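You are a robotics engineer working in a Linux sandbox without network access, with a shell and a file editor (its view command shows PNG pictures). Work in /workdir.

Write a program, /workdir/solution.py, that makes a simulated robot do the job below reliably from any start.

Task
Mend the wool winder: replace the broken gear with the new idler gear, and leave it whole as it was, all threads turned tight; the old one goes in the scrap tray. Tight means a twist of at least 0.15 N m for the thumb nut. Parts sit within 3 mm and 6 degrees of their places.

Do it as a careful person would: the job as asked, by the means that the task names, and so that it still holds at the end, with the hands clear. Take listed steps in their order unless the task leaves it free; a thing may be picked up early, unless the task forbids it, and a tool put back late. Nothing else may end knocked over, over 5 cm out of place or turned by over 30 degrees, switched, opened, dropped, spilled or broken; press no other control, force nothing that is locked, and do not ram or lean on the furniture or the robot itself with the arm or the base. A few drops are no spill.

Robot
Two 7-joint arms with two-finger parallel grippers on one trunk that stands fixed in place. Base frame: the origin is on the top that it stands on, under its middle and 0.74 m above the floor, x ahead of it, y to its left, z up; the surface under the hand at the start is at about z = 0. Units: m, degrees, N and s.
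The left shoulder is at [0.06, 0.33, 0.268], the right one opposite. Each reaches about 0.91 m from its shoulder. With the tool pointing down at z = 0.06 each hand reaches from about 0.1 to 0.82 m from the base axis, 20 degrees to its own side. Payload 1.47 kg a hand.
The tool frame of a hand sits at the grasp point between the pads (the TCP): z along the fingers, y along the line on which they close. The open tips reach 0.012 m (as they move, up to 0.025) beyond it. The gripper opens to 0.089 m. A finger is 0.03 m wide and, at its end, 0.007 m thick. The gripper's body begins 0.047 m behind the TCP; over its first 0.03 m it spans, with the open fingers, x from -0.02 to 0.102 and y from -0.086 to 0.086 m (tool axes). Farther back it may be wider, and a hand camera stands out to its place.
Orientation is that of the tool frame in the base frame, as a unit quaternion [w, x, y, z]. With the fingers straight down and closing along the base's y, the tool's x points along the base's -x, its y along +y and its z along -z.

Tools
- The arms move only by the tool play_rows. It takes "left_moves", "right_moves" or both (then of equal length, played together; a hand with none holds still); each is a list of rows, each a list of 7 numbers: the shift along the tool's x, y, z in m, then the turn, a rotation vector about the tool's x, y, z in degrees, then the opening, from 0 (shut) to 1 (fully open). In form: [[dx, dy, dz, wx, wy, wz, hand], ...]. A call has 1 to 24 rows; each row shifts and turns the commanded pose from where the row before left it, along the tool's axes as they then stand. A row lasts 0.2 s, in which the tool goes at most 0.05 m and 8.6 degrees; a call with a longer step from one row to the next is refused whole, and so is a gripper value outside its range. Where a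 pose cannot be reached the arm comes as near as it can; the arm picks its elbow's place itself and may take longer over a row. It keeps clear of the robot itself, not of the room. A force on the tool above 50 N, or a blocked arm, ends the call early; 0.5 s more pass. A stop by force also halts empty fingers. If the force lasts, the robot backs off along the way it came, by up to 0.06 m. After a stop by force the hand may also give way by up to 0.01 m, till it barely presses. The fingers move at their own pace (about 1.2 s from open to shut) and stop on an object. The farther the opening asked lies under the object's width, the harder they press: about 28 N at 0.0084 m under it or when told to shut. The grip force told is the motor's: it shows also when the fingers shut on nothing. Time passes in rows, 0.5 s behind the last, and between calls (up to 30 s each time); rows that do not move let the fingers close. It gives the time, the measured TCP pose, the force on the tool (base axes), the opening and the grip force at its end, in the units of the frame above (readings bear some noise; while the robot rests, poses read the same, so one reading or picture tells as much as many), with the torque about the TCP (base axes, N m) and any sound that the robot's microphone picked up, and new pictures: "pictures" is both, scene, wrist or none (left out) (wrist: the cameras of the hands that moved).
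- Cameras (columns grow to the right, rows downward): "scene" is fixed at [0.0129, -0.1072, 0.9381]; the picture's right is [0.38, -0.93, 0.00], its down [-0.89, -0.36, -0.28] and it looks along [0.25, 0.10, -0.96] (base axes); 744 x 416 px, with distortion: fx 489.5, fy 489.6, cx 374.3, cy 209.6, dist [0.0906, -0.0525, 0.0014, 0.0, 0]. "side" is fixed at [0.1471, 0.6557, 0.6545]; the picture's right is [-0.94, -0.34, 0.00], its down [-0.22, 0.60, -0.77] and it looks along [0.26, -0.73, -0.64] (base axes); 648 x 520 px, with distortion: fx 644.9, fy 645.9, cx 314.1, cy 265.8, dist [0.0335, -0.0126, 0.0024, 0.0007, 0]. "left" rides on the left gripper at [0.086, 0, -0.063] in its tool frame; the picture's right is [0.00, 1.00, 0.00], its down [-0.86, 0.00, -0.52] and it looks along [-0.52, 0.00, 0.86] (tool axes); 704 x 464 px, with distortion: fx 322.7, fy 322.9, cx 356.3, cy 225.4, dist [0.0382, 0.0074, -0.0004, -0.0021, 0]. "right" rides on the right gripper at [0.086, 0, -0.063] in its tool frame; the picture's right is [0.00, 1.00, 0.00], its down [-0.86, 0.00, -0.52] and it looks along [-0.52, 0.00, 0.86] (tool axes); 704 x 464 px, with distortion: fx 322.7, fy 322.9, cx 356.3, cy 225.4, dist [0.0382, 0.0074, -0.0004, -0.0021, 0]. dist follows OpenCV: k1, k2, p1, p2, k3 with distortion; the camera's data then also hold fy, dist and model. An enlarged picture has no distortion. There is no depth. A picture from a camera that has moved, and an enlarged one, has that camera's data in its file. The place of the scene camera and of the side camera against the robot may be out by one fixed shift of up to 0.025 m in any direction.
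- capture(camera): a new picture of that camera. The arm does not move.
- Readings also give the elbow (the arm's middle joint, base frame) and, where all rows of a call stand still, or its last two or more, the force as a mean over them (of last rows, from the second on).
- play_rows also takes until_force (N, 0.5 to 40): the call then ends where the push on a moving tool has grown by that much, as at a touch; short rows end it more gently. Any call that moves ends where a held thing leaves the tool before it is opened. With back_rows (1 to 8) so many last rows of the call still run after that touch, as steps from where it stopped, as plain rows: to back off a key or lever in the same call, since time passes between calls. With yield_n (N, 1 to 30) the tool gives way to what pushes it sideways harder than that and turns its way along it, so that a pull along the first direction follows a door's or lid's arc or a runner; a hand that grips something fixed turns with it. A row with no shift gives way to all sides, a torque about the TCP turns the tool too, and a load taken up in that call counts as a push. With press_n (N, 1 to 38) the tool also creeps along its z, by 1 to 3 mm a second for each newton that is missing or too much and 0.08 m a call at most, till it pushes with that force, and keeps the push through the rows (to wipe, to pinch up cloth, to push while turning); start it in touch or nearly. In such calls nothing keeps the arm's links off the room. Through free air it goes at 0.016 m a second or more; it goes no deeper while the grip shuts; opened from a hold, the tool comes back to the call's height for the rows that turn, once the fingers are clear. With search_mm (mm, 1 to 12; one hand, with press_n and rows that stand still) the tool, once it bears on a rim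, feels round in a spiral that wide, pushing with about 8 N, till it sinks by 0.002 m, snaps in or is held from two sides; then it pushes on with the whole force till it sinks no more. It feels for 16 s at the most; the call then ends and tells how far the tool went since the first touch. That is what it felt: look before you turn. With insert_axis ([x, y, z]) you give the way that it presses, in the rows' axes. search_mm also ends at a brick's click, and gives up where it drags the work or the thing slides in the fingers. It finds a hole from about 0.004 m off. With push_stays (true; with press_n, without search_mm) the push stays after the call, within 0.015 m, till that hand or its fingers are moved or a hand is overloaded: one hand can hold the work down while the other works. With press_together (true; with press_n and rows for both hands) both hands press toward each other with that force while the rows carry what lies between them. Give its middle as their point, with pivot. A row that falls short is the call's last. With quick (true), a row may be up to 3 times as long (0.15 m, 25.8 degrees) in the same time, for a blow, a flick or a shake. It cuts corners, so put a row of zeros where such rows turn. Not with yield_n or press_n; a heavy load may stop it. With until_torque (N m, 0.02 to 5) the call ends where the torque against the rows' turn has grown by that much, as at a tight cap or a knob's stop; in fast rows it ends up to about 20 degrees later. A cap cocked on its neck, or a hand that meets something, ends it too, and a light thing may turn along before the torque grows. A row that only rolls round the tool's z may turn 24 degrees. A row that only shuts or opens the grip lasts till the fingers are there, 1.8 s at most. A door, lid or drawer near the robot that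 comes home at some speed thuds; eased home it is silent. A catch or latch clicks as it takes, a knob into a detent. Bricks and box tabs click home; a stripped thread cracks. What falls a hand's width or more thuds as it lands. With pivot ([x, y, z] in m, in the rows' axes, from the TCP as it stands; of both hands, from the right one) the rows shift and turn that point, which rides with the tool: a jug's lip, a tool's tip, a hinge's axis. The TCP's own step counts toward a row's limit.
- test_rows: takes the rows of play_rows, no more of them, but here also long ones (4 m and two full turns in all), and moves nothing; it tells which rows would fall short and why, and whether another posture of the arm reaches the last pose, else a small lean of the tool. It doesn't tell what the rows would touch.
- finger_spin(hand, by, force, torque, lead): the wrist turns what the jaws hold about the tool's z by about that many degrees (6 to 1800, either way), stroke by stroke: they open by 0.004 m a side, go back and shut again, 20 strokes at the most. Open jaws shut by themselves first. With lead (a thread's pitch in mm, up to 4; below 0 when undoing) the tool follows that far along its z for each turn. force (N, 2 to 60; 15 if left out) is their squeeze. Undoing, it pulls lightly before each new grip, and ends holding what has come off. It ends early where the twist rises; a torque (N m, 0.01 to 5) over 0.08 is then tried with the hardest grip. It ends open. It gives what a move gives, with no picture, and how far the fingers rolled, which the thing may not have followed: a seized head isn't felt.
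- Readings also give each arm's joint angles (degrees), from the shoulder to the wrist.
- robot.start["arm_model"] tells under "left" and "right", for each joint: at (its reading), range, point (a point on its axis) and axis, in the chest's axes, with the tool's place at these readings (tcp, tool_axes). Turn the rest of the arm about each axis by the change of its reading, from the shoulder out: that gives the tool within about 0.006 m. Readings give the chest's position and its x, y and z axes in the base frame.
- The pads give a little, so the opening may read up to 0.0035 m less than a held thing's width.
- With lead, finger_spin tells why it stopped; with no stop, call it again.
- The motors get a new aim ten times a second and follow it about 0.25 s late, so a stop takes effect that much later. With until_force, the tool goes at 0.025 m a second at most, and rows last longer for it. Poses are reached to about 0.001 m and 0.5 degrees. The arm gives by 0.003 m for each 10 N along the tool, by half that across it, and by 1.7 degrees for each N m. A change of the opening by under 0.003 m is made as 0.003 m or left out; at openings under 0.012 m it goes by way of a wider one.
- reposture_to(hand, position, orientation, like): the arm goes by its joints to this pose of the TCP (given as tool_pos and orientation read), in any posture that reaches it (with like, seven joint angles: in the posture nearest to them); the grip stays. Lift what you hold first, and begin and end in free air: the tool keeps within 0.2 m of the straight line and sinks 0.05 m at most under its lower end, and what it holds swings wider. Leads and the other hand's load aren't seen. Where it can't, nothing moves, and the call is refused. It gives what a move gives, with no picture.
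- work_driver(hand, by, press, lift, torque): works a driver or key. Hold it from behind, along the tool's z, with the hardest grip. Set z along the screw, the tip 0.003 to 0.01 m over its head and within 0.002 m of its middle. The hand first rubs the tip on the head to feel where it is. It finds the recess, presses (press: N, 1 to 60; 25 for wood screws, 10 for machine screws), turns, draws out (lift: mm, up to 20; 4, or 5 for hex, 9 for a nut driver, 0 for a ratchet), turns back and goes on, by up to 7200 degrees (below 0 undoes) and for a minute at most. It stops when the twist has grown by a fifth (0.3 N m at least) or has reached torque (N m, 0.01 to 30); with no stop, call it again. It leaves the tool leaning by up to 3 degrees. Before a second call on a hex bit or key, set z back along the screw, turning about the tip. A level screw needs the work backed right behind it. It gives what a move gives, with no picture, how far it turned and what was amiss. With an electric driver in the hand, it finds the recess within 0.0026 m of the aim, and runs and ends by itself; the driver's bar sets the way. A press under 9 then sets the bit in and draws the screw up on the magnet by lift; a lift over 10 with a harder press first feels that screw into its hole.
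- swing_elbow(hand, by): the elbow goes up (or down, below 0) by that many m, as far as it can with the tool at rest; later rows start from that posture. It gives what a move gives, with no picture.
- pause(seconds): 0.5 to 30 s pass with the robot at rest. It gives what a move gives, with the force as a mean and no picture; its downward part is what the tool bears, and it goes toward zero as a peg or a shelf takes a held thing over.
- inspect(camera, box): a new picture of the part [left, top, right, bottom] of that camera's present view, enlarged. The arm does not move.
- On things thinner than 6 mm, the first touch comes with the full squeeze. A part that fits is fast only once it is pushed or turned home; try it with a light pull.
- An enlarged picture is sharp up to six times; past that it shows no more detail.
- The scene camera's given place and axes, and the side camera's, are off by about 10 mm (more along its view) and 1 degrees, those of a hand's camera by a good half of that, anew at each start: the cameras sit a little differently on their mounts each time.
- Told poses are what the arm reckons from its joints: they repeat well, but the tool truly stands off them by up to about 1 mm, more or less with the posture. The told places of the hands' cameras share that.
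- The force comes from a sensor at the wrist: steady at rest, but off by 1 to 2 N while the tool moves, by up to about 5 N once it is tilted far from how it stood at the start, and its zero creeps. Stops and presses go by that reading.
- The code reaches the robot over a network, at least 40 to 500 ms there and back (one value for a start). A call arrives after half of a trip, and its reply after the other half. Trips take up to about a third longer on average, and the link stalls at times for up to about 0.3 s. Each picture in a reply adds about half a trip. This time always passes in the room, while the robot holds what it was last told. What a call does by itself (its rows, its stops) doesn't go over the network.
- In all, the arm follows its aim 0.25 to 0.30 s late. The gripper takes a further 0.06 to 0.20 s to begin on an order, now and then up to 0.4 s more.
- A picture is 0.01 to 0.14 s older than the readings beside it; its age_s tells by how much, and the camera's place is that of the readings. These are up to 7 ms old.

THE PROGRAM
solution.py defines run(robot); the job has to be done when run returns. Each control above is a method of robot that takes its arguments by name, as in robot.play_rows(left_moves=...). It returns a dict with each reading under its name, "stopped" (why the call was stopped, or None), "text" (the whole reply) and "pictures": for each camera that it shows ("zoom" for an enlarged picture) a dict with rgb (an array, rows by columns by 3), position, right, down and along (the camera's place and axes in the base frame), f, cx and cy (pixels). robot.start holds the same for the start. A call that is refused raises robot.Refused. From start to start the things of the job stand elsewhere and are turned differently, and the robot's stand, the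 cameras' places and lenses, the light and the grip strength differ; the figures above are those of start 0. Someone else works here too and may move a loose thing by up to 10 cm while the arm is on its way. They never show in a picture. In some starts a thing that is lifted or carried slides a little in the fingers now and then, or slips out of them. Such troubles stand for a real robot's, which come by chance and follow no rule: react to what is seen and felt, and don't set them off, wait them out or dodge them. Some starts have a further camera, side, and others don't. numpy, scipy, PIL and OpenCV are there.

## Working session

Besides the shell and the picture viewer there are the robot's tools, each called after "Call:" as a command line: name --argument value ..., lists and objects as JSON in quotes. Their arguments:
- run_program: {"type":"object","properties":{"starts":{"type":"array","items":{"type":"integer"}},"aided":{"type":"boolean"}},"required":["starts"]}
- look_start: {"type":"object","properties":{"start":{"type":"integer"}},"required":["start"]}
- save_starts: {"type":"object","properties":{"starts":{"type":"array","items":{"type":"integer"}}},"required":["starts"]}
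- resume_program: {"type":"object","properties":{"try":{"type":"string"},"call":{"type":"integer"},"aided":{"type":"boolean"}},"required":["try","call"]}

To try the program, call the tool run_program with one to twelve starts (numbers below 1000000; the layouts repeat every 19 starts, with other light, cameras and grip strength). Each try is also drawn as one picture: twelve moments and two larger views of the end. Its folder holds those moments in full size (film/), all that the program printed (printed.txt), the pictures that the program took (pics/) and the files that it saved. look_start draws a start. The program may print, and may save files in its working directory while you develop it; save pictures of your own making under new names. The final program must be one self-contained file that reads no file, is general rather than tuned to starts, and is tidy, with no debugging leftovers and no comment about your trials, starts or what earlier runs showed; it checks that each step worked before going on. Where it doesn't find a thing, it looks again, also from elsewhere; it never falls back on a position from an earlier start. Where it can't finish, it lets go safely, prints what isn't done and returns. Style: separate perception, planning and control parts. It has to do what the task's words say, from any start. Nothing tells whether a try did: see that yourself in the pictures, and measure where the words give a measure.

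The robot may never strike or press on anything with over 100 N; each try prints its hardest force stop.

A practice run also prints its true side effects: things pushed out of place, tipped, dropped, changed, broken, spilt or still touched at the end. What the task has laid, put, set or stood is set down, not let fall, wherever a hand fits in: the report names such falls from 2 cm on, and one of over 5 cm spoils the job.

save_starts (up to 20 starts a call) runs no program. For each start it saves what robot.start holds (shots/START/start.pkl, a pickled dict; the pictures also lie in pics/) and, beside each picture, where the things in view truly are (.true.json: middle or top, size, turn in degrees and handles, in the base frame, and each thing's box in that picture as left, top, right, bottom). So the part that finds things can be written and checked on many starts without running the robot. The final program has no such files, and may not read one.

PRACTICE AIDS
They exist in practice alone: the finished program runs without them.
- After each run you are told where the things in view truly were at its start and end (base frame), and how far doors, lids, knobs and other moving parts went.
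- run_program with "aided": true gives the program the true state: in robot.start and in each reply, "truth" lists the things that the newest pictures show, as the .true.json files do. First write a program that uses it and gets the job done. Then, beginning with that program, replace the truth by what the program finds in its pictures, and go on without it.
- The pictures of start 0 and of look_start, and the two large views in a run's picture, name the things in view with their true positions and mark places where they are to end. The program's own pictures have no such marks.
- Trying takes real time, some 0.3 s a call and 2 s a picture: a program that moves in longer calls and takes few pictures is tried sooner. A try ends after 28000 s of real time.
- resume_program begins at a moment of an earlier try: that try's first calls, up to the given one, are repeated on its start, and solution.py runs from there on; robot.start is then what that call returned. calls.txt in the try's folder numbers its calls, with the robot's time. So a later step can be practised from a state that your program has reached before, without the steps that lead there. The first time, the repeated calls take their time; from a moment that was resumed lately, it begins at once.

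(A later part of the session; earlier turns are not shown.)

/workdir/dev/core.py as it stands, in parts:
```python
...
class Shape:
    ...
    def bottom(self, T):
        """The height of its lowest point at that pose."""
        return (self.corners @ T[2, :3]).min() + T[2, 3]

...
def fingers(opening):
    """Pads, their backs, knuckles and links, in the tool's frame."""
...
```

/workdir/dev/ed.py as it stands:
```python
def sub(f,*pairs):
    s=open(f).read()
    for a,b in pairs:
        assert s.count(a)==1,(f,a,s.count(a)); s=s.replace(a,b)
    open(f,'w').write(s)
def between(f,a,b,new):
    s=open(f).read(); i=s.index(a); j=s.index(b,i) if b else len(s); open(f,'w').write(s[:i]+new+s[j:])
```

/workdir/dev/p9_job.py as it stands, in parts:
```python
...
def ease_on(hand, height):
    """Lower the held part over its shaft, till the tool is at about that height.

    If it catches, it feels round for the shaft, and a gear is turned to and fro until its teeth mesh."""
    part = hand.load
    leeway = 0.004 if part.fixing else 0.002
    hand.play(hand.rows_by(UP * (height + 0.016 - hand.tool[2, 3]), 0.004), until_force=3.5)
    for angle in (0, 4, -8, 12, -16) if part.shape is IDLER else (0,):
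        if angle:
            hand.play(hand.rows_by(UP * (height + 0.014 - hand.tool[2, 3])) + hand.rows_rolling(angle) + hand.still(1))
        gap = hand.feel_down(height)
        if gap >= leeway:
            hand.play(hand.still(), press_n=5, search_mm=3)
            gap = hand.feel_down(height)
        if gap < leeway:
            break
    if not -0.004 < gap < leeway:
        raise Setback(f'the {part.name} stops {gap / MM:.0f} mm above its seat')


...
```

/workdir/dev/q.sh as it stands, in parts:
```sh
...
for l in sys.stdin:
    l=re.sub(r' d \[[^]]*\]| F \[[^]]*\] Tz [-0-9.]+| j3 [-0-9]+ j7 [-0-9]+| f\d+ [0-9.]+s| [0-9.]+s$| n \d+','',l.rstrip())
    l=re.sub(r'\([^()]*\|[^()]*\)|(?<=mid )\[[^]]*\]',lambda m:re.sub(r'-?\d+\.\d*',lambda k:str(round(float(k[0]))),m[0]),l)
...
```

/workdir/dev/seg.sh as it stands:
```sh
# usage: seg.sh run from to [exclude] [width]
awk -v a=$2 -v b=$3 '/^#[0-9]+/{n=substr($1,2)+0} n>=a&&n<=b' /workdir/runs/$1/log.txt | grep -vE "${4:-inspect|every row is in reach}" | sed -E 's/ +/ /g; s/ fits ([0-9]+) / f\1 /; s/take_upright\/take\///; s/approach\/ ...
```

```bash
cd /workdir; sh dev/seg.sh 066_start1027 216 284 "inspect|every row|raise_elbow|capture|cand" 175 | sed -E 's/j3 [-0-9]+ j7 [-0-9]+//; s/w 48\.[0-9]\/2[0-9]//; s/fit\/ease_on//; s/the right tool went since the first touch/went/' | cut -c1-150
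```

```text
#216 507s /feel_down r (314.70 45.70 50.10 | 0.7 0.1 -79.7) F [0.1 0.1 0.7] Tz 0.000   TOUCH
#217 508s /feel_down r (314.70 45.30 50.20 | 0.7 0.1 -79.7) F [-0.2 0.2 0.6] Tz 0.010   TOUCH
#218 510s /feel_down r (314.70 45.70 50.00 | 0.7 0.1 -79.7) F [0.1 0.3 0.7] Tz 0.010   TOUCH
#219 514s  r (314.80 45.50 39.30 | 0.0 0.0 -79.7) F [-0.5 -0.1 0.7] Tz -0.020   went: [0.0003, -0.0004, -0
#220 515s /feel_down r (315.00 45.70 39.30 | 0.0 0.0 -79.7) F [-0.4 0.2 0.3] Tz -0.010   TOUCH
#221 516s /feel_down r (314.90 45.60 39.30 | 0.0 0.0 -79.7) F [-0.4 0.2 0.3] Tz -0.010   TOUCH
#222 518s /feel_down r (314.90 45.60 39.30 | 0.0 0.0 -79.7) F [-0.4 0.1 0.5] Tz -0.010   TOUCH
#223 519s  r (314.70 45.70 50.50 | 0.0 0.2 -83.5) F [-0.3 0.4 -0.2] Tz 0.000  
#224 522s /feel_down r (315.20 45.90 39.30 | 0.0 0.2 -83.5) F [-0.4 0.2 0.5] Tz 0.000   TOUCH
#225 524s /feel_down r (315.20 45.90 39.30 | 0.0 0.2 -83.5) F [-0.4 0.1 0.4] Tz 0.010   TOUCH
#226 525s /feel_down r (315.10 45.90 39.30 | 0.0 0.2 -83.5) F [-0.4 0.1 0.4] Tz 0.000   TOUCH
#227 541s  r (315.40 45.50 39.40 | -0.2 -0.1 -84.4) F [-0.2 0.4 0.8] Tz -0.020   went: [0.0002, -0.0005, 0
#228 542s /feel_down r (315.40 45.70 39.40 | -0.2 -0.1 -84.4) F [-0.7 0.1 0.6] Tz -0.010   TOUCH
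#229 543s /feel_down r (315.40 45.70 39.40 | -0.2 -0.1 -84.4) F [-0.7 0. 0.6] Tz -0.020   TOUCH
#230 544s /feel_down r (315.40 45.70 39.40 | -0.2 -0.1 -84.4) F [-0.5 0.1 0.6] Tz -0.020   TOUCH
#231 546s  r (315.50 45.80 50.00 | -0.2 0.0 -76.6) F [-0.6 0.5 -0.2] Tz -0.010  
#232 547s /feel_down r (315.60 46.30 49.70 | -0.2 0.0 -76.6) F [-0.3 0.5 0.7] Tz -0.010   TOUCH
#233 549s /feel_down r (315.70 46.00 49.80 | -0.2 0.0 -76.6) F [-0.2 0.6 0.4] Tz -0.010   TOUCH
#234 550s /feel_down r (315.60 46.10 49.70 | -0.2 0.0 -76.6) F [-0.2 0.5 0.6] Tz -0.020   TOUCH
#235 555s  r (314.90 45.30 39.30 | -0.2 0.0 -76.6) F [0.3 0.3 0.7] Tz -0.020   went: [-0.0008, -0.001, -0.
#236 556s /feel_down r (314.90 45.50 39.30 | -0.2 0.0 -76.6) F [0. 0.4 0.7] Tz 0.000   TOUCH
#237 557s /feel_down r (314.90 45.50 39.30 | -0.2 0.0 -76.6) F [-0.2 0.5 0.6] Tz 0.000   TOUCH
#238 559s /feel_down r (314.90 45.50 39.30 | -0.2 0.0 -76.6) F [-0.3 0.4 0.6] Tz -0.010   TOUCH
#239 560s  r (314.60 45.50 50.40 | -0.2 0.0 -88.7) F [-0.4 0.6 -0.5] Tz -0.010  
#240 561s /feel_down r (314.70 45.70 50.00 | -0.2 0.0 -88.5) F [-0.5 0.7 0.3] Tz -0.010   TOUCH
#241 563s /feel_down r (314.60 46.30 49.80 | -0.2 0.0 -88.5) F [-0.6 0.5 0.4] Tz 0.000   TOUCH
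#242 564s /feel_down r (314.60 45.80 49.90 | -0.2 0.0 -88.7) F [-0.4 0.3 0.5] Tz -0.020   TOUCH
#243 582s  r (313.50 45.80 49.70 | 0.6 0.7 -89.7) F [ 4.4 -1.4 4.6] Tz -0.020   went: [-0.0013, -0.0006, 0
#244 583s /feel_down r (313.80 45.70 49.50 | 0.6 0.6 -89.7) F [0. 0. 0.5] Tz -0.010   TOUCH
#245 584s /feel_down r (314.40 45.30 48.30 | 0.6 0.7 -89.7) F [-0.3 -0.1 0.6] Tz 0.000   TOUCH
#246 586s /feel_down r (314.30 45.20 48.30 | 0.6 0.7 -89.7) F [-0.1 -0.1 0.6] Tz 0.010   TOUCH
#247 587s  r (313.40 45.40 50.70 | 0.7 0.6 -73.7) F [-0.5 0.5 -0.3] Tz 0.000  
#248 590s /feel_down r (314.70 45.30 39.60 | 0.7 0.6 -73.7) F [0.6 0.7 0.4] Tz -0.030   TOUCH
#249 592s /feel_down r (314.70 45.30 39.60 | 0.7 0.6 -73.7) F [0.8 0.7 0.6] Tz -0.030   TOUCH
#250 593s /feel_down r (314.70 45.30 39.60 | 0.7 0.6 -73.7) F [1. 0.6 0.5] Tz -0.020   TOUCH
#251 610s  r (315.00 45.10 39.10 | 0.0 -0.3 -72.8) F [3.1 1.4 3.3] Tz 0.020   went: [0.0002, -0.0002, -0.0
#252 612s /feel_down r (314.90 45.30 39.20 | 0.0 -0.4 -72.8) F [2.1 1.7 0.1] Tz 0.000   TOUCH
#253 613s /feel_down r (314.90 45.30 39.20 | 0.0 -0.4 -72.8) F [2.2 1.6 0. ] Tz -0.010   TOUCH
#254 614s /feel_down r (314.90 45.20 39.30 | 0.0 -0.3 -72.8) F [ 2.9 3.6 -1.2] Tz 0.000   TOUCH
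PRINT Setback: the new gear stops 3 mm above its seat.
#255 617s back_off/lift r (312.60 45.40 79.10 | -0.1 -0.4 -72.6) F [-0.6 0.8 -0.6] Tz -0.010  
 rec new gear OK (313.69 45.54 60.74 | 0.8 0.7 117.4) d [ 0.06 0.3 0.34 -0.2 -0.1 -0.1 ] score 0.76 n 160 tint 0.73 f1 0.0s 
 rank 512 of 960 ('r (149.54 115.22 24.83 | 0.5 0.4 -162.6) pen 1.5 str 0.0', '') 0.3s
#258 622s back_off/set_down/go r (149.60 114.20 65.00 | 0.5 0.4 -162.3) F [-0.4 0.7 -0.6] Tz 0.000  
#259 624s back_off/set_down/lower r (149.90 114.00 36.90 | 0.5 0.4 -162.3) F [-0.5 0.6 -0.3] Tz 0.010  
#260 628s back_off/set_down/lower/feel_down r (150.30 114.10 23.80 | 0.5 0.4 -162.3) F [-0.2 0.5 0.1] Tz 0.000   TOUCH
#261 629s back_off/set_down/lower/let_go r (150.30 114.20 23.80 | 0.5 0.4 -162.3) F [-0.5 0.6 -0.1] Tz 0.000 w 57.6/0 
#262 633s back_off/set_down/lower/let_go r (149.80 114.50 83.60 | 0.5 0.4 -162.3) F [-0.2 0.6 -0.5] Tz -0.010 w 57.6/0 
 rec new gear OK (151.24 112.87 0.66 | 0.0 0.0 28.0) d [ 1.24 -1.13 0.66 0. 0.02 0.62] score 0.84 n 164 tint 0.64 f1 0.0s 
 rank 293 of 396 ('r (150.86 112.75 25.41 | 0.0 0 -162.0) pen 0.0 str 0.0', (-1, 0)) 0.1s
#265 635s fit/pick_up/go r (150.40 112.40 85.40 | 0.3 -0.2 -162.3) F [-0.3 0.7 -0.3] Tz 0.000 w 65.5/0 
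 rec new gear OK (151.55 112.75 0.68 | 0.0 0.0 28.0) d [ 0.69 0.01 0.68 0. 0.02 -0. ] score 0.82 n 164 tint 0.65 f1 0.0s 
#267 639s fit/pick_up/grasp/come_down/go r (151.80 113.20 25.10 | -0.1 0.2 -161.8) F [-0.3 0.6 0. ] Tz 0.000 w 65.5/0 
 rec new gear OK (151.51 112.59 1.02 | 0.0 0.0 28.0) d [ 0.34 -0.04 1.02 0.01 0.04 0. ] score 0.90 n 164 tint 0.73 f1 0.0s 
#269 641s fit/pick_up/grasp/close_on/set_opening r (151.80 113.20 25.40 | -0.2 0.3 -161.8) F [-0.4 0.6 0.4] Tz 0.000  
#270 643s fit/pick_up/grasp/lift r (151.40 113.60 40.70 | -0.2 0.3 -161.8) F [-0.5 0.9 -0.4] Tz 0.000  
 rank 2 of 18 ('r (314.58 46.25 43.40 | -0.2 0.3 -99.6) pen 3.3 str 0.0', '') 0.0s
#272 647s fit/go r (315.30 45.60 100.60 | -0.4 0.2 -99.7) F [-0.4 0.9 -0.7] Tz -0.010  
 rec new gear OK (316.20 44.50 76.33 | 0.5 0.3 90.5) d [ 1.32 0.39 1.13 -0.26 0.26 0.28] score 0.79 n 160 tint 0.74 f1 0.0s 
#275 649s fit/go r (314.00 45.80 97.60 | 0.1 0.7 -99.7) F [-0.5 0.8 -0.6] Tz 0.000  
#276 653s  r (314.60 46.80 58.40 | 0.1 0.8 -99.7) F [ 0. -0.1 -0.1] Tz 0.010  
#277 654s /feel_down r (315.30 46.30 54.80 | 0.0 0.7 -99.6) F [-0.2 -0.6 0.9] Tz 0.000   TOUCH
#278 656s /feel_down r (314.90 46.10 54.30 | 0.0 0.7 -99.6) F [-0.3 -0.5 0. ] Tz 0.010   TOUCH
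#279 657s /feel_down r (315.20 46.80 55.10 | 0.1 0.8 -99.7) F [ 0. -0.7 0.6] Tz 0.000   TOUCH
#280 670s  r (314.50 45.90 43.40 | -0.2 0.9 -100.0) F [ 0.6 -0.6 1. ] Tz -0.020   went: [-0.0006, -0.0006,
#281 672s /feel_down r (314.50 46.10 43.40 | -0.2 0.9 -100.0) F [ 0.3 -0.1 0.7] Tz -0.010   TOUCH
#282 674s fit/let_go r (313.30 46.20 43.50 | -0.2 0.9 -100.0) F [ 0.1 -0.2 0.2] Tz 0.000 w 58.1/0 
#283 678s fit/let_go r (313.80 46.60 103.20 | -0.2 0.9 -100.0) F [ 0.1 -0.3 0.1] Tz 0.010 w 58.1/0 
 rec new gear OK (315.65 45.29 19.12 | 0.2 0.3 90.1) d [-0.01 0.08 1.02 -0.28 0.17 -0.1 ] score 0.90 n 150 tint 0.74 f1 0.0s 
=== step 7 fit the bridge plate call 284 real 1138 cpu 15
 rank 175 of 220 ('r (318.71 -283.62 26.90 | 0.0 0 -179.9) pen 0.0 str 0.2', (-1, 0)) 0.0s
```

```bash
cd /workdir; cat runs/066_start1027/printed.txt | cut -c1-300 | head -30; sh dev/seg.sh 066_start1027 366 482 "inspect|every row|raise_elbow|capture|cand|rank|TRUTH" 175 | sed -E 's/j3 [-0-9]+ j7 [-0-9]+//; s/fit\/ease_on//; s/the right tool went since the first touch/went/; s/ d \[[^]]*\]//' | cut -c1-140 | head -90
```

```text
#207 Setback: the new gear stops 3 mm above its seat.
#254 Setback: the new gear stops 3 mm above its seat.
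DONE 490 calls
 rec thumb nut OK (315.68 45.22 40.45 | -0.7 0.1 -114.9) score 0.75 n 175 tint 0.73 f1 0.0s 
#368 912s fit/pick_up/go r (212.90 20.00 86.00 | 0.4 0.0 -123.9) F [-0.3 0. 0.1] Tz -0.010 w 37.9/0 
 fit winder (149.23 1.12 -0.21 | 0.0 0.0 58.2) score 0.73 n 94 mount 
 fit winder (150.19 0.43 -0.25 | 0.3 0.1 60.7) score 0.74 n 98 mount 
#373 921s fit/pick_up/go r (166.00 26.90 122.90 | -0.4 0.3 -100.1) F [-0.2 0.1 -0.1] Tz 0.010 w 0.0/22 
#374 922s fit/pick_up/set_opening r (166.10 26.90 122.90 | -0.4 0.3 -100.1) F [ 0. 0.1 -0.1] Tz 0.020 w 36.0/0 
#376 924s fit/pick_up/drag/set_opening r (166.00 26.90 122.80 | -0.4 0.3 -100.1) F [ 0. 0.2 -0.1] Tz 0.010 w 0.0/23 
#377 927s fit/pick_up/drag/go r (165.10 26.40 75.50 | 0.3 -0.2 -99.2) F [0. 0. 0.1] Tz -0.010 w 0.0/23 
#378 931s fit/pick_up/drag/feel_down r (165.30 26.00 62.30 | 0.3 -0.1 -99.1) F [0. 0.2 0.4] Tz 0.010 w 0.0/22  TOUCH
#379 932s fit/pick_up/drag r (163.00 43.90 64.10 | 0.5 0.3 -99.2) F [0.2 0.7 7.6] Tz 0.010 w 0.0/22 
#380 936s fit/pick_up/drag/let_go r (161.70 40.80 120.70 | 0.3 -0.1 -99.1) F [-0.3 0.1 -0.3] Tz 0.000 w 0.0/23 
#382 940s pick_up/locate/find/overlook/go r (162.40 15.10 362.10 | -0.1 21.8 -125.8) F [ 0. 0.2 -0.2] Tz 0.000 w 88.3/0 
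 fit winder (146.88 3.17 0.10 | 0.0 0 61.4) score 0.73 n 224 mount 
 fit winder (146.95 3.34 0.88 | 0.2 -0.2 61.5) score 0.74 n 223 mount 
 rec cone OK (161.57 -51.84 0.13 | 0.1 0 90.0) score 0.82 n 538 tint 0.90 f1 0.1s 
#388 953s fit/pick_up/approach/park/travel/go r (271.80 -519.50 401.30 | 0.3 0 -179.7) F [-0.3 0.5 -0.1] Tz 0.010 w 88.3/0 
#391 961s fit/pick_up/go l (150.50 14.50 282.70 | 0.0 58.0 72.6) F [-0.4 -0.8 0.1] Tz 0.040 w 37.7/0 
#392 963s fit/pick_up/go l (150.40 15.00 88.90 | 0.0 57.9 72.7) F [-0.2 -0.9 0.1] Tz 0.020 w 37.7/0 
#394 969s fit/pick_up/calibrate/go l (194.50 29.70 319.80 | 0.0 0.1 6.5) F [-0.3 -1. 0.4] Tz -0.010 w 88.8/0 
#395 970s fit/pick_up/calibrate/go l (194.50 29.70 319.80 | 0.0 0.1 6.5) F [-0.3 -0.8 0.5] Tz 0.000 w 88.8/0 
#398 974s fit/pick_up/calibrate/go l (329.40 -74.60 320.10 | -0.1 0.1 97.0) F [-0.3 -0.8 0.3] Tz 0.000 w 88.8/0 
#401 978s fit/pick_up/calibrate/go l (435.70 48.80 320.80 | 0.3 0 -178.5) F [-0.1 -0.8 0.4] Tz -0.010 w 88.8/0 
#404 982s fit/pick_up/calibrate/go l (340.40 162.10 320.00 | -0.1 0.1 -103.1) F [-0.1 -0.7 0.4] Tz -0.010 w 88.8/0 
 rec winder OK (327.34 42.45 -12.24 | -0.6 0.4 90.0) score 0.88 n 1063 tint 0.92 f1 0.1s 
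 rec winder OK (321.21 59.57 -10.19 | -0.7 0.6 90.1) score 0.61 n 1086 tint 0.99 f1 0.1s 
 rec winder OK (305.63 60.08 -14.42 | 0.5 -0.3 89.9) score 0.57 n 1067 tint 0.91 f1 0.1s 
 rec winder OK (309.92 38.82 -11.65 | -0.3 0.2 90.0) score 0.86 n 1172 tint 0.99 f1 0.1s 
 fit winder (316.87 46.74 -0.00 | 0 0.0 90.4) score 0.89 n 4382 mount [ 3.44 0.22 -15.68 0.29 0.23 -0.16]
#407 990s fit/pick_up/go l (183.80 40.40 319.10 | 0.2 47.9 104.5) F [ 0. -1.1 0.5] Tz 0.020 w 37.9/0 
#408 993s fit/pick_up/go l (151.70 15.60 87.00 | 0.3 58.2 72.5) F [-0.2 -0.8 0.4] Tz 0.010 w 37.9/0 
#411 999s fit/pick_up/grasp/come_down/go l (151.20 17.50 28.50 | 0.3 58.1 73.3) F [-0.1 -0.9 0.4] Tz 0.000 w 37.9/0 
#413 1001s fit/pick_up/grasp/close_on/set_opening l (151.20 17.40 28.70 | -0.3 58.0 72.8) F [-0.2 -1.1 0.4] Tz 0.010 w 22.1/28 
#414 1003s fit/pick_up/grasp/lift l (151.30 17.30 43.10 | -0.3 58.0 72.8) F [-0.2 -1. 0. ] Tz 0.010 w 22.1/28 
#416 1006s fit/take_upright/set_down/go l (195.10 64.20 68.80 | -0.4 58.4 72.7) F [-0.2 -0.9 0.1] Tz 0.010 w 22.1/28 
#418 1010s fit/take_upright/set_down/lower l (194.80 64.50 40.90 | -0.5 58.4 72.5) F [-0.1 -0.9 0.3] Tz 0.010 w 22.1/28 
#419 1013s fit/take_upright/set_down/lower/feel_down l (195.00 64.50 28.20 | -0.4 58.2 72.8) F [ 0.1 -0.6 1.3] Tz 0.020 w 22.1/28  TOUCH
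#420 1015s fit/take_upright/set_down/lower/let_go l (194.90 64.40 28.20 | -0.4 58.2 72.8) F [ 0.1 -0.8 0.6] Tz -0.010 w 30.7/0 
#421 1018s fit/take_upright/set_down/lower/let_go l (194.20 64.80 87.40 | -0.5 58.2 72.6) F [-0.1 -0.8 0.3] Tz 0.000 w 30.7/0 
#424 1025s fit/pick_up/approach/park/travel/go l (251.90 406.50 401.10 | -0.2 14.2 153.4) F [ 0. -0.6 0.8] Tz 0.000 w 30.7/0 
#425 1027s fit/pick_up/approach/park/travel/go l (270.60 520.10 401.30 | -0.2 0.2 179.9) F [-0.1 -0.9 0.9] Tz 0.000 w 30.7/0 
#427 1033s fit/pick_up/go r (191.60 53.40 87.70 | -0.1 0.1 -101.6) F [0. 0.3 0. ] Tz 0.010 w 37.9/0 
#428 1034s fit/pick_up/go r (191.90 53.40 87.70 | -0.1 0.1 -101.6) F [0.3 0.1 0. ] Tz 0.010 w 37.9/0 
#430 1039s fit/pick_up/grasp/come_down/go r (190.90 49.50 26.80 | -0.1 0.1 -101.6) F [0.1 0.5 0.2] Tz 0.020 w 37.9/0 
#432 1041s fit/pick_up/grasp/close_on/set_opening r (191.00 49.50 26.90 | -0.1 0.1 -101.6) F [0. 0.4 0.5] Tz 0.020 w 21.6/28 
#433 1042s fit/pick_up/grasp/lift r (191.10 49.30 41.80 | -0.1 0.1 -101.6) F [0. 0.3 0. ] Tz 0.020 w 21.6/28 
#435 1045s fit/go r (314.00 93.50 114.90 | -0.1 -0.2 -78.6) F [ 0. 0.3 -0.1] Tz 0.010 w 21.6/28 
#439 1049s fit/go r (314.40 91.70 111.20 | 0.2 0.5 -79.7) F [0. 0.5 0. ] Tz 0.010 w 21.6/28 
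#440 1051s  r (314.40 92.10 100.90 | 0.0 0.5 -79.7) F [ 0.3 -0.1 -0.1] Tz 0.000 w 21.6/28 
#441 1055s /feel_down r (314.80 92.70 86.10 | 0.0 0.5 -79.7) F [ 0. -0.3 0.4] Tz 0.020 w 21.6/28  TOUCH
#442 1056s fit/click_on r (314.90 92.80 86.00 | 0.2 0.5 -79.7) F [ 0.1 -0.4 2.8] Tz 0.010 w 21.6/28 
#443 1058s fit/click_on r (315.00 92.80 85.90 | 0.2 0.6 -79.6) F [-0.9 -0.8 6.4] Tz 0.010 w 21.6/28 
#444 1059s fit/click_on r (314.90 92.80 85.90 | 0.3 0.5 -79.7) F [-0.7 -2.7 10.4] Tz 0.010 w 21.6/28 
#445 1060s fit/click_on r (314.90 92.90 85.80 | 0.3 0.5 -79.7) F [-1.2 -3.8 12.7] Tz 0.010 w 21.6/28 
#446 1062s fit/click_on r (314.90 92.90 85.70 | 0.4 0.6 -79.7) F [-1.7 -3.9 15.9] Tz 0.010 w 21.6/28 
#447 1063s fit/click_on r (315.00 92.70 85.00 | 0.3 0.5 -79.6) F [-1.8 -4.6 16.6] Tz 0.020 w 21.6/28  heard: snap
#448 1065s fit/click_on/relax r (314.80 92.20 85.00 | 0.5 0.9 -79.7) F [0.8 1.6 6.4] Tz 0.010 w 21.6/28 
#449 1066s fit/click_on/relax r (314.70 92.20 85.00 | 0.5 0.9 -79.7) F [1.5 2.2 2.4] Tz 0.000 w 21.6/27 
#450 1067s fit/click_on/relax r (314.60 92.00 84.80 | 0.5 0.9 -79.7) F [2. 2.6 0.7] Tz 0.000 w 21.6/28 
#451 1069s fit/let_go r (313.40 91.10 83.70 | 0.5 0.9 -79.7) F [ 0. -0.1 0. ] Tz 0.000 w 30.7/0 
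#452 1072s fit/let_go r (313.50 91.20 144.30 | 0.5 0.9 -79.7) F [ 0. -0.1 0. ] Tz 0.000 w 30.7/0 
=== step 10 fit the cone call 453 real 1840 cpu 33
#455 1076s fit/pick_up/go r (163.80 -51.10 128.90 | -2.4 -0.1 -83.1) F [ 0.2 -0.2 0. ] Tz 0.000 w 51.6/0 
 rec cone OK (162.68 -50.83 0.35 | 0.1 0.1 89.7) score 0.82 n 537 tint 0.78 f1 0.1s 
#458 1082s fit/pick_up/grasp/come_down/go r (163.60 -50.60 68.30 | -2.4 -0.1 -83.1) F [-0.1 -0.2 0.2] Tz 0.020 w 51.6/0 
 rec cone OK (163.22 -50.57 0.22 | 0.1 0 89.5) score 0.82 n 469 tint 0.77 f1 0.1s 
#460 1084s fit/pick_up/grasp/close_on/set_opening r (163.70 -50.50 68.60 | -2.4 -0.1 -83.1) F [-0.1 -0.3 0.6] Tz 0.010 w 35.3/29 
#461 1086s fit/pick_up/grasp/lift r (163.50 -50.90 83.30 | -2.4 -0.1 -83.1) F [ 0.2 -0.1 -0.5] Tz 0.010 w 35.3/28 
#463 1089s fit/go r (315.70 10.20 154.50 | -2.6 -0.2 -82.6) F [-0.1 -0.2 -0.4] Tz 0.010 w 35.3/28 
 rec cone OK (315.20 10.04 87.15 | 0.6 0.5 90.4) score 0.81 n 408 tint 0.92 f17 0.4s 
#466 1092s fit/go r (314.40 9.00 151.50 | -2.0 0.0 -82.6) F [ 0.1 -0.3 -0.3] Tz 0.000 w 35.3/28 
#467 1093s  r (314.80 9.10 140.30 | -2.0 0.0 -82.6) F [-0.2 0.2 0. ] Tz 0.000 w 35.3/28 
#468 1097s /feel_down r (314.70 9.30 125.90 | -2.0 0.2 -82.6) F [0.1 0.5 1. ] Tz 0.000 w 35.3/28  TOUCH
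#469 1098s fit/click_on r (314.20 9.50 125.90 | -1.8 0.1 -82.6) F [1.5 0. 3.1] Tz 0.010 w 35.3/28 
#470 1100s fit/click_on r (314.60 9.80 126.10 | -2.0 0.0 -82.6) F [ 0.3 -1.2 6.9] Tz 0.010 w 35.3/28 
#471 1101s fit/click_on r (314.80 9.80 126.00 | -2.0 0.0 -82.6) F [-0.3 -0.9 8.6] Tz 0.010 w 35.3/28 
#472 1103s fit/click_on r (315.60 10.20 125.70 | -2.1 0.1 -82.6) F [-1.3 -1.9 12.6] Tz 0.010 w 35.3/28 
#473 1104s fit/click_on r (315.40 10.20 125.60 | -1.9 0.3 -82.6) F [-1.2 -2.2 16. ] Tz 0.010 w 35.3/28 
#474 1105s fit/click_on r (315.50 10.30 125.50 | -1.9 0.2 -82.6) F [-1.6 -2.8 17.7] Tz 0.010 w 35.3/28 
#475 1107s fit/click_on r (315.30 10.10 124.60 | -2.0 0.4 -82.6) F [-1.8 -2.4 19.9] Tz 0.020 w 35.3/28  heard: snap
#476 1108s fit/click_on/relax r (314.60 9.40 124.80 | -1.7 0.6 -82.6) F [0.8 1.6 7.5] Tz 0.020 w 35.3/28 
#477 1110s fit/click_on/relax r (314.10 9.00 124.80 | -1.5 0.5 -82.6) F [1.7 1.8 3.5] Tz 0.020 w 35.3/28 
#478 1111s fit/click_on/relax r (314.40 8.70 124.80 | -1.7 0.4 -82.6) F [1.4 2. 2.4] Tz 0.020 w 35.3/28 
#479 1112s fit/click_on/relax r (314.60 8.70 124.90 | -1.9 0.2 -82.6) F [1. 1. 0.7] Tz 0.010 w 35.3/28 
#480 1114s fit/let_go r (314.30 8.50 124.50 | -1.9 0.2 -82.6) F [-0.1 0.2 0.2] Tz 0.020 w 43.9/0 
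#481 1117s fit/let_go r (316.20 8.10 185.00 | -1.9 0.2 -82.6) F [-0.2 0.3 0.1] Tz 0.000 w 43.9/0 
 rec cone OK (315.11 9.86 56.84 | 0.4 0.1 90.2) score 0.82 n 532 tint 0.86 f17 0.7s 
=== step 11 see that the broken gear is still in the tray call 482 real 1924 cpu 35
```

```bash
cd /workdir; python3 - <<'E'
import sys; sys.path.insert(0,'dev')
from ed import *
sub('/workdir/dev/p9_job.py',
 ('''    If it catches, it feels round for the shaft, and a gear is turned to and fro until its teeth mesh."""
    part = hand.load
    leeway = 0.004 if part.fixing else 0.002
''','''    If it catches, it feels round for the shaft, and a gear is turned to and fro until its teeth mesh.
    Where it has slid up in the fingers, their tips may touch down before it does."""
    part = hand.load
    tips_under = part.shape.bottom(hand.tool @ hand.hold) - fingers(hand.pinch.width).bottom(hand.tool)
    leeway = 0.004 if part.fixing else 0.002 + max(0.0, tips_under)
'''))
E
F='s/j3 [-0-9]+ j7 [-0-9]+//; s/fit\/ease_on//; s/the right tool went since the first touch/went/'; sh dev/seg.sh 066_start1030 183 235 "inspect|every row|raise_elbow|capture|cand| rank|TRUTH" 175 | sed -E "$F" | cut -c1-160
```

```text
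#184 373s fit/go r (265.20 -103.20 97.60 | -0.1 -0.2 -99.7) F [-0.2 0.7 -0.2] Tz 0.000 w 48.8/28 
#185 376s  r (265.00 -103.50 58.90 | -0.1 -0.2 -99.7) F [-0.2 -0.3 0.2] Tz 0.010 w 48.8/28 
#186 379s /feel_down r (264.90 -102.80 43.40 | -0.1 -0.2 -99.7) F [-0.3 -0.4 0.5] Tz 0.010 w 48.8/28  TOUCH
#187 381s fit/let_go r (265.00 -102.70 43.40 | -0.1 -0.2 -99.7) F [-0.1 -0.2 0.2] Tz 0.010 w 58.0/0 
#188 384s fit/let_go r (264.70 -103.30 103.70 | -0.1 -0.2 -99.7) F [-0.2 -0.1 0. ] Tz 0.000 w 58.0/0 
 rec new gear OK (267.09 -102.61 18.45 | -0.1 -0.1 -50.0) d [-0.05 0.3 0.55 -0.15 0.03 0.06] score 0.90 n 142 tint 0.73 f1 0.0s 
=== step 7 fit the bridge plate call 189 real 671 cpu 15
#191 388s fit/pick_up/go r (317.90 -415.30 85.70 | 0 -0.1 -135.7) F [-0.3 -0.1 0. ] Tz 0.000 w 48.0/0 
 rec bridge plate OK (309.68 -423.05 0.91 | 0 0.0 44.2) d [ 0.62 0.58 1.01 -0.01 0. 0.02] score 0.90 n 322 tint 0.97 f1 0.0s 
#194 394s fit/pick_up/grasp/come_down/go r (317.70 -415.30 26.80 | -0.3 0.2 -136.2) F [-0.3 0. 0.3] Tz 0.000 w 48.0/0 
 rec bridge plate OK (309.91 -422.97 0.94 | 0 0.1 44.2) d [ 0.71 0.52 1.04 -0.07 0.07 0.01] score 0.94 n 321 tint 0.96 f1 0.0s 
#196 395s fit/pick_up/grasp/close_on/set_opening r (317.80 -415.30 26.90 | -0.3 0.4 -136.2) F [-0.5 -0.2 1.2] Tz 0.010 w 32.0/28 
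#197 397s fit/pick_up/grasp/lift r (318.20 -415.60 41.90 | -0.2 0.4 -136.2) F [-0.4 -0.1 -1.2] Tz 0.000 w 32.0/28 
#199 401s fit/go r (263.50 -91.10 101.50 | -0.6 0.4 -90.4) F [-0.4 -0.4 -1.1] Tz 0.000 w 32.0/28 
 rec bridge plate OK (265.38 -102.75 75.45 | 0.2 0.2 89.2) d [ 2.13 0.43 0.95 -0.24 0.02 -0.75] score 0.84 n 297 tint 0.96 f17 0.2s 
#202 403s fit/go r (265.20 -93.30 99.70 | 0.0 0.2 -89.8) F [-0.4 -0.1 -0.9] Tz 0.000 w 32.0/28 
#203 405s  r (265.30 -92.20 74.40 | -0.1 0.2 -89.8) F [-0.3 1.2 0.8] Tz 0.010 w 32.0/27 
#204 406s /feel_down r (265.00 -92.20 74.20 | -0.1 0.2 -89.8) F [-0.8 1.1 1.5] Tz 0.000 w 32.0/28  TOUCH
#205 408s /feel_down r (265.10 -91.90 74.00 | -0.1 0.2 -89.8) F [-0.6 0.9 1.2] Tz 0.000 w 32.0/27  TOUCH
#206 409s /feel_down r (265.40 -92.10 74.20 | -0.1 0.4 -89.8) F [-0.4 0.8 1. ] Tz 0.000 w 32.0/28  TOUCH
#207 413s  r (264.70 -90.50 58.10 | -0.1 0.4 -89.8) F [-0.1 -0.1 1.5] Tz 0.010 w 32.0/28  went: [-0.0003, 0.0017, -0
#208 415s /feel_down r (265.00 -90.40 58.10 | 0.1 0.4 -89.8) F [0.1 0. 1. ] Tz 0.030 w 32.0/28  TOUCH
#209 416s fit/let_go r (265.00 -90.40 58.00 | 0.1 0.4 -89.8) F [-0.1 0. 0.8] Tz 0.000 w 41.5/0 
#210 419s fit/let_go r (265.10 -91.40 118.20 | 0.1 0.4 -89.8) F [-0.2 -0.2 0.8] Tz 0.000 w 41.5/0 
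 rec bridge plate OK (267.24 -101.85 32.46 | 0 0.3 89.8) d [ 0.33 3.46 0.32 -0.26 -0.01 0.13] score 0.94 n 264 tint 0.93 f17 0.5s 
PRINT Setback: the bridge plate isn't seen on its seat.
#212 423s back_off/let_go r (265.20 -91.80 178.10 | 0.1 0.4 -89.8) F [ 0. -0.1 0.9] Tz 0.000 w 41.5/0 
#214 425s fit/take_off/go r (267.00 -90.10 119.50 | -0.2 -0.1 -90.3) F [ 0. -0.1 1. ] Tz 0.010 w 48.5/0 
 rec bridge plate OK (267.26 -101.72 32.61 | -0.2 0.1 89.8) d [ 0.03 0.18 0.17 0.04 -0.24 0.01] score 0.94 n 267 tint 0.94 f17 0.5s 
 fit winder (267.24 -101.70 32.65 | 0 0.0 89.8) score 0.94 n 267 mount 
 fit winder (267.26 -101.72 32.61 | -0.2 0.1 89.8) score 0.94 n 267 mount 
#216 429s fit/take_off/come_down/go r (267.70 -89.50 59.70 | -0.2 -0.1 -90.3) F [-0.1 -0.1 1.1] Tz 0.010 w 48.5/0 
#217 431s fit/take_off/close_on/set_opening r (265.90 -90.20 59.30 | 0.0 -0.3 -90.1) F [-5.2 0.7 3.1] Tz -0.010 w 32.0/28 
#218 434s fit/take_off/lift r (267.60 -89.90 103.10 | 0.1 -0.1 -90.1) F [-0.3 -0.2 -0.1] Tz 0.000 w 32.0/28 
#220 435s fit/go r (265.60 -90.70 102.20 | 0.1 -0.1 -90.1) F [ 0.1 -0.1 0. ] Tz 0.010 w 32.0/28 
 rec bridge plate OK (267.64 -103.78 75.46 | -0.3 -0.2 89.5) d [ 2.04 -1.66 0. -0.07 -0.23 -0.32] score 0.85 n 299 tint 0.93 f33 0.4s 
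#223 438s fit/go r (265.20 -89.60 99.70 | -0.2 -0.6 -90.2) F [0. 0. 0.] Tz 0.010 w 32.0/28 
#224 440s  r (264.70 -90.40 75.10 | -0.2 -0.6 -90.2) F [-0.3 -0.2 0. ] Tz -0.010 w 32.0/28 
#225 443s /feel_down r (265.00 -89.80 59.40 | -0.2 -0.4 -90.2) F [-0.2 0.1 1.4] Tz 0.020 w 32.0/28  TOUCH
#226 445s fit/let_go r (265.00 -89.80 59.40 | -0.2 -0.4 -90.2) F [ 0. -0.1 1.2] Tz -0.010 w 41.5/0 
#227 448s fit/let_go r (265.10 -89.60 119.60 | -0.1 -0.4 -90.2) F [-0.2 -0.1 1.1] Tz -0.010 w 41.5/0 
 rec bridge plate OK (266.81 -102.31 32.40 | 0 0.1 89.5) d [-0.13 0.54 0.21 -0.14 -0.01 -0.2 ] score 0.94 n 267 tint 0.95 f17 0.4s 
=== step 8 fit the thumb nut call 228 real 784 cpu 18
#230 452s fit/pick_up/go r (186.50 79.00 89.30 | 0.1 -0.3 -112.4) F [ 0. -0.3 1.3] Tz 0.000 w 38.5/0 
 rec thumb nut OK (187.76 76.67 -0.20 | 0 0.0 179.9) d [ 0.59 -2.77 -0.2 0.01 -0.01 0.04] score 0.87 n 176 tint 0.90 f1 0.0s 
#232 456s fit/pick_up/grasp/come_down/go r (188.10 76.80 28.30 | 0.1 0.2 -112.8) F [-0.1 -0.1 1.2] Tz 0.000 w 38.5/0 
 rec thumb nut OK (187.80 76.79 0.45 | 0 0.0 179.8) d [-0. 0.01 0.45 0.01 -0. -0.03] score 0.76 n 171 tint 0.98 f1 0.0s 
#234 457s fit/pick_up/grasp/close_on/set_opening r (188.20 76.80 28.40 | 0.1 0.2 -112.8) F [-0.1 -0.2 1.3] Tz 0.000 w 23.5/28 
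#235 459s fit/pick_up/grasp/lift r (187.70 77.20 42.90 | 0.1 0.2 -112.8) F [ 0.2 -0.3 0.6] Tz -0.010 w 23.5/27 
```

```bash
cd /workdir; F='s/j3 [-0-9]+ j7 [-0-9]+//; s/fit\/ease_on//; s/the right tool went since the first touch/went/'; sh dev/seg.sh 066_start1031 274 335 "inspect|every row|raise_elbow|capture|cand| rank|TRUTH" 175 | sed -E "$F" | cut -c1-160
```

```text
 rec crank OK (163.01 -55.10 0.32 | 0.0 0.0 89.9) d [ 0.03 0.03 0.32 -0.04 0.02 -0.06] score 0.89 n 249 tint 0.61 f1 0.0s 
#275 607s fit/pick_up/grasp/close_on/set_opening r (163.00 -54.30 27.90 | 0 0.4 -78.6) F [ 0.1 -0. 0.2] Tz 0.010 w 21.6/27 
#276 609s fit/pick_up/grasp/lift r (163.10 -54.80 43.00 | 0 0.4 -78.6) F [ 0.1 -0. 0. ] Tz -0.010 w 21.6/28 
#278 612s fit/go r (265.60 44.90 115.40 | 0.2 0.3 -78.6) F [ 0. -0.3 0. ] Tz 0.000 w 21.6/28 
 rec crank OK (266.62 44.48 88.28 | -0.2 0.6 91.1) d [ 0.7 0.66 0.78 -0.51 0.07 1.14] score 0.86 n 246 tint 0.62 f17 0.3s 
#281 614s fit/go r (265.60 41.60 110.90 | -0.2 0.9 -79.7) F [ 0.1 0.1 -0.2] Tz 0.010 w 21.6/28 
#282 616s  r (265.50 42.00 99.50 | -0.2 0.9 -79.7) F [ 0.1 -0.2 0.4] Tz 0.000 w 21.6/28 
#283 618s /feel_down r (265.70 42.20 94.90 | -0.2 0.9 -79.7) F [-0.1 0.1 0.5] Tz -0.010 w 21.6/28  TOUCH
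#284 619s /feel_down r (265.30 42.10 94.70 | -0.2 1.0 -79.7) F [0.1 1.2 0.5] Tz -0.010 w 21.6/28  TOUCH
#285 621s /feel_down r (265.50 42.40 94.40 | -0.2 0.9 -79.7) F [0.1 0.2 0.4] Tz 0.000 w 21.6/28  TOUCH
#286 628s  r (265.20 46.60 87.30 | -0.5 0.2 -79.9) F [-0.1 -0.6 1.8] Tz -0.010 w 21.6/28  went: [-0.0004, 0.0032, 0
#287 629s /feel_down r (265.20 46.80 87.30 | -0.5 0.2 -79.9) F [-0.3 -0.7 1.1] Tz -0.010 w 21.6/28  TOUCH
#288 630s /feel_down r (265.40 46.80 87.30 | -0.5 0.2 -79.9) F [-0.3 -0.7 1.1] Tz -0.010 w 21.6/28  TOUCH
#289 632s /feel_down r (265.50 46.80 87.30 | -0.5 0.2 -79.9) F [-0.3 -0.6 1.1] Tz -0.010 w 21.6/28  TOUCH
#290 633s fit/click_on r (265.60 46.80 87.30 | -0.5 0.2 -79.9) F [-0.6 -1.1 3. ] Tz -0.010 w 21.6/28 
#291 634s fit/click_on r (265.80 46.90 87.20 | -0.5 0.2 -79.9) F [-1.7 -3.3 8. ] Tz -0.010 w 21.6/28 
#292 636s fit/click_on r (265.60 46.90 87.10 | -0.3 0.4 -79.9) F [-1.4 -3.3 11.3] Tz -0.010 w 21.6/28 
#293 637s fit/click_on r (265.60 46.90 87.00 | -0.3 0.4 -79.9) F [-1.7 -4.2 13.5] Tz -0.010 w 21.6/28 
#294 639s fit/click_on r (265.80 46.80 86.90 | -0.2 0.4 -79.8) F [-2.3 -4.5 17.2] Tz -0.010 w 21.6/28 
#295 640s fit/click_on r (265.30 46.70 86.10 | -0.2 0.3 -79.8) F [-2. -4.7 17.8] Tz 0.010 w 21.6/28  heard: snap
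#296 641s fit/click_on/relax r (265.00 46.00 86.10 | -0.1 0.7 -79.8) F [0. 1.1 4.8] Tz 0.000 w 21.6/28 
#297 643s fit/click_on/relax r (264.80 45.60 86.10 | -0.1 0.7 -79.9) F [1.2 2.5 0.7] Tz 0.000 w 21.6/28 
#298 644s fit/let_go r (263.90 43.70 85.20 | -0.2 0.3 -79.9) F [0.1 0. 0.4] Tz -0.010 w 30.7/0 
#299 648s fit/let_go r (264.10 43.90 144.80 | -0.2 0.3 -79.9) F [ 0. -0.1 0.3] Tz -0.010 w 30.7/0 
 rec crank OK (265.99 44.10 58.13 | -0.1 0.2 88.2) d [-0.65 2.36 2.16 -0.13 -0.13 -1.71] score 0.80 n 288 tint 0.84 f17 0.5s 
PRINT Setback: the crank isn't seen on its seat.
#301 652s back_off/let_go r (264.60 43.20 204.80 | -0.2 0.3 -79.9) F [0.1 0.1 0.3] Tz -0.010 w 30.7/0 
#303 654s fit/take_off/go r (265.50 44.50 144.10 | 0.1 -0.1 -80.6) F [-0.2 -0.2 0.5] Tz -0.020 w 37.6/0 
 rec crank OK (265.91 44.46 58.37 | 0.0 0.3 88.2) d [-0.11 0.47 0.48 -0.12 0.16 0.06] score 0.84 n 287 tint 0.84 f17 0.5s 
 fit winder (265.92 44.55 58.35 | 0.0 0.0 88.2) score 0.84 n 287 mount 
 fit winder (265.91 44.46 58.37 | 0.0 0.3 88.2) score 0.84 n 287 mount 
#305 658s fit/take_off/come_down/go r (266.20 44.30 85.70 | 0.1 -0.1 -80.6) F [ 0. -0.1 0.4] Tz -0.010 w 37.6/0 
#306 660s fit/take_off/close_on/set_opening r (266.20 44.30 85.80 | 0.1 -0.1 -80.6) F [-0.4 -0.2 0.6] Tz 0.000 w 21.6/28 
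#307 662s fit/take_off/lift r (265.90 44.40 106.00 | 0.1 -0.1 -80.6) F [-0.1 -0.1 0.2] Tz -0.020 w 21.6/28  heard: pop
#309 664s fit/go r (265.30 44.10 115.30 | -0.3 0.0 -79.0) F [ 0.1 -0.1 0.2] Tz -0.010 w 21.6/28 
 rec crank OK (265.85 44.24 87.68 | 0.6 0.3 89.4) d [ 0.78 -0.19 -0.2 -0.29 0.17 -0.39] score 0.83 n 246 tint 0.66 f33 0.6s 
#312 667s fit/go r (264.40 44.80 113.80 | 0.5 0.3 -78.2) F [-0.1 0.1 0.2] Tz 0.010 w 21.6/28 
#313 668s  r (265.00 44.80 103.90 | 0.4 0.4 -78.4) F [ 0.1 -0.1 0.1] Tz -0.020 w 21.6/28 
#314 672s /feel_down r (265.30 44.70 87.20 | 0.5 0.3 -78.3) F [-0.2 -0.8 0.9] Tz -0.010 w 21.6/28  TOUCH
#315 674s fit/click_on r (265.40 44.70 87.20 | 0.5 0.3 -78.3) F [-0.5 -1.3 2.6] Tz -0.010 w 21.6/27 
#316 675s fit/click_on r (265.50 44.90 87.00 | 0.5 0.3 -78.3) F [-1.5 -3. 7.3] Tz -0.010 w 21.6/28 
#317 676s fit/click_on r (265.20 44.70 86.80 | 0.6 0.3 -78.2) F [-0.9 -2.7 8.6] Tz -0.010 w 21.6/28 
#318 678s fit/click_on r (265.30 44.80 86.70 | 0.7 0.4 -78.2) F [-1.4 -3.7 13. ] Tz 0.000 w 21.6/28 
#319 679s fit/click_on r (264.90 44.10 85.70 | 0.6 0.3 -78.2) F [-1.6 -3.5 13.3] Tz -0.010 w 21.6/28  heard: snap
#320 681s fit/click_on/relax r (264.70 43.70 85.70 | 0.7 0.6 -78.3) F [0.7 0.8 5.7] Tz -0.020 w 21.6/28 
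#321 682s fit/click_on/relax r (264.40 43.60 85.70 | 0.8 0.7 -78.4) F [2. 1.8 1.9] Tz -0.020 w 21.6/28 
#322 684s fit/let_go r (264.00 42.70 84.60 | 0.7 0.1 -78.3) F [ 0.2 -0.2 0.3] Tz -0.030 w 30.7/0 
#323 687s fit/let_go r (263.30 42.30 145.10 | 0.7 0.1 -78.3) F [0.2 0. 0.1] Tz -0.020 w 30.7/0 
 rec crank OK (265.91 44.39 58.17 | -0.1 0.1 89.4) d [ 0.19 -1.01 -1.18 -0.14 -0.16 -0.51] score 0.78 n 287 tint 0.83 f17 0.5s 
=== step 10 fit the cone call 324 real 1150 cpu 20
#326 692s fit/pick_up/go r (337.60 -302.10 128.40 | -2.7 -0.1 -83.1) F [ 0.3 -0.1 0.2] Tz -0.010 w 51.6/0 
 rec cone OK (333.54 -302.28 0.21 | 0.0 0.1 89.9) d [-0.23 -0. 0.21 -0.05 0.03 0.01] score 0.83 n 538 tint 0.83 f1 0.1s 
#328 697s fit/pick_up/grasp/come_down/go r (333.60 -301.10 67.80 | -2.2 -0.3 -83.1) F [0.1 0. 0.1] Tz -0.020 w 51.6/0 
 rec cone OK (333.59 -301.71 0.16 | 0.1 0 89.9) d [ 0.04 0.67 0.16 0.02 0.06 -0.05] score 0.86 n 517 tint 0.81 f1 0.1s 
#330 699s fit/pick_up/grasp/close_on/set_opening r (333.70 -301.10 68.10 | -2.1 0.3 -83.1) F [-0.1 0. 0.7] Tz -0.010 w 35.2/28 
#331 700s fit/pick_up/grasp/lift r (334.30 -301.30 83.80 | -2.0 0.4 -83.1) F [-0.1 -0.2 -0.3] Tz -0.030 w 35.2/28 
#333 704s fit/go r (264.00 -39.00 152.20 | -2.2 -0.1 -82.7) F [-0.2 -0.4 -0.1] Tz -0.020 w 35.2/28 
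 rec cone OK (264.32 -40.00 84.66 | 0 0.5 90.2) d [ 0.98 0.25 0.54 -0.1 -0.09 -0.1 ] score 0.81 n 472 tint 0.89 f17 0.5s 
```

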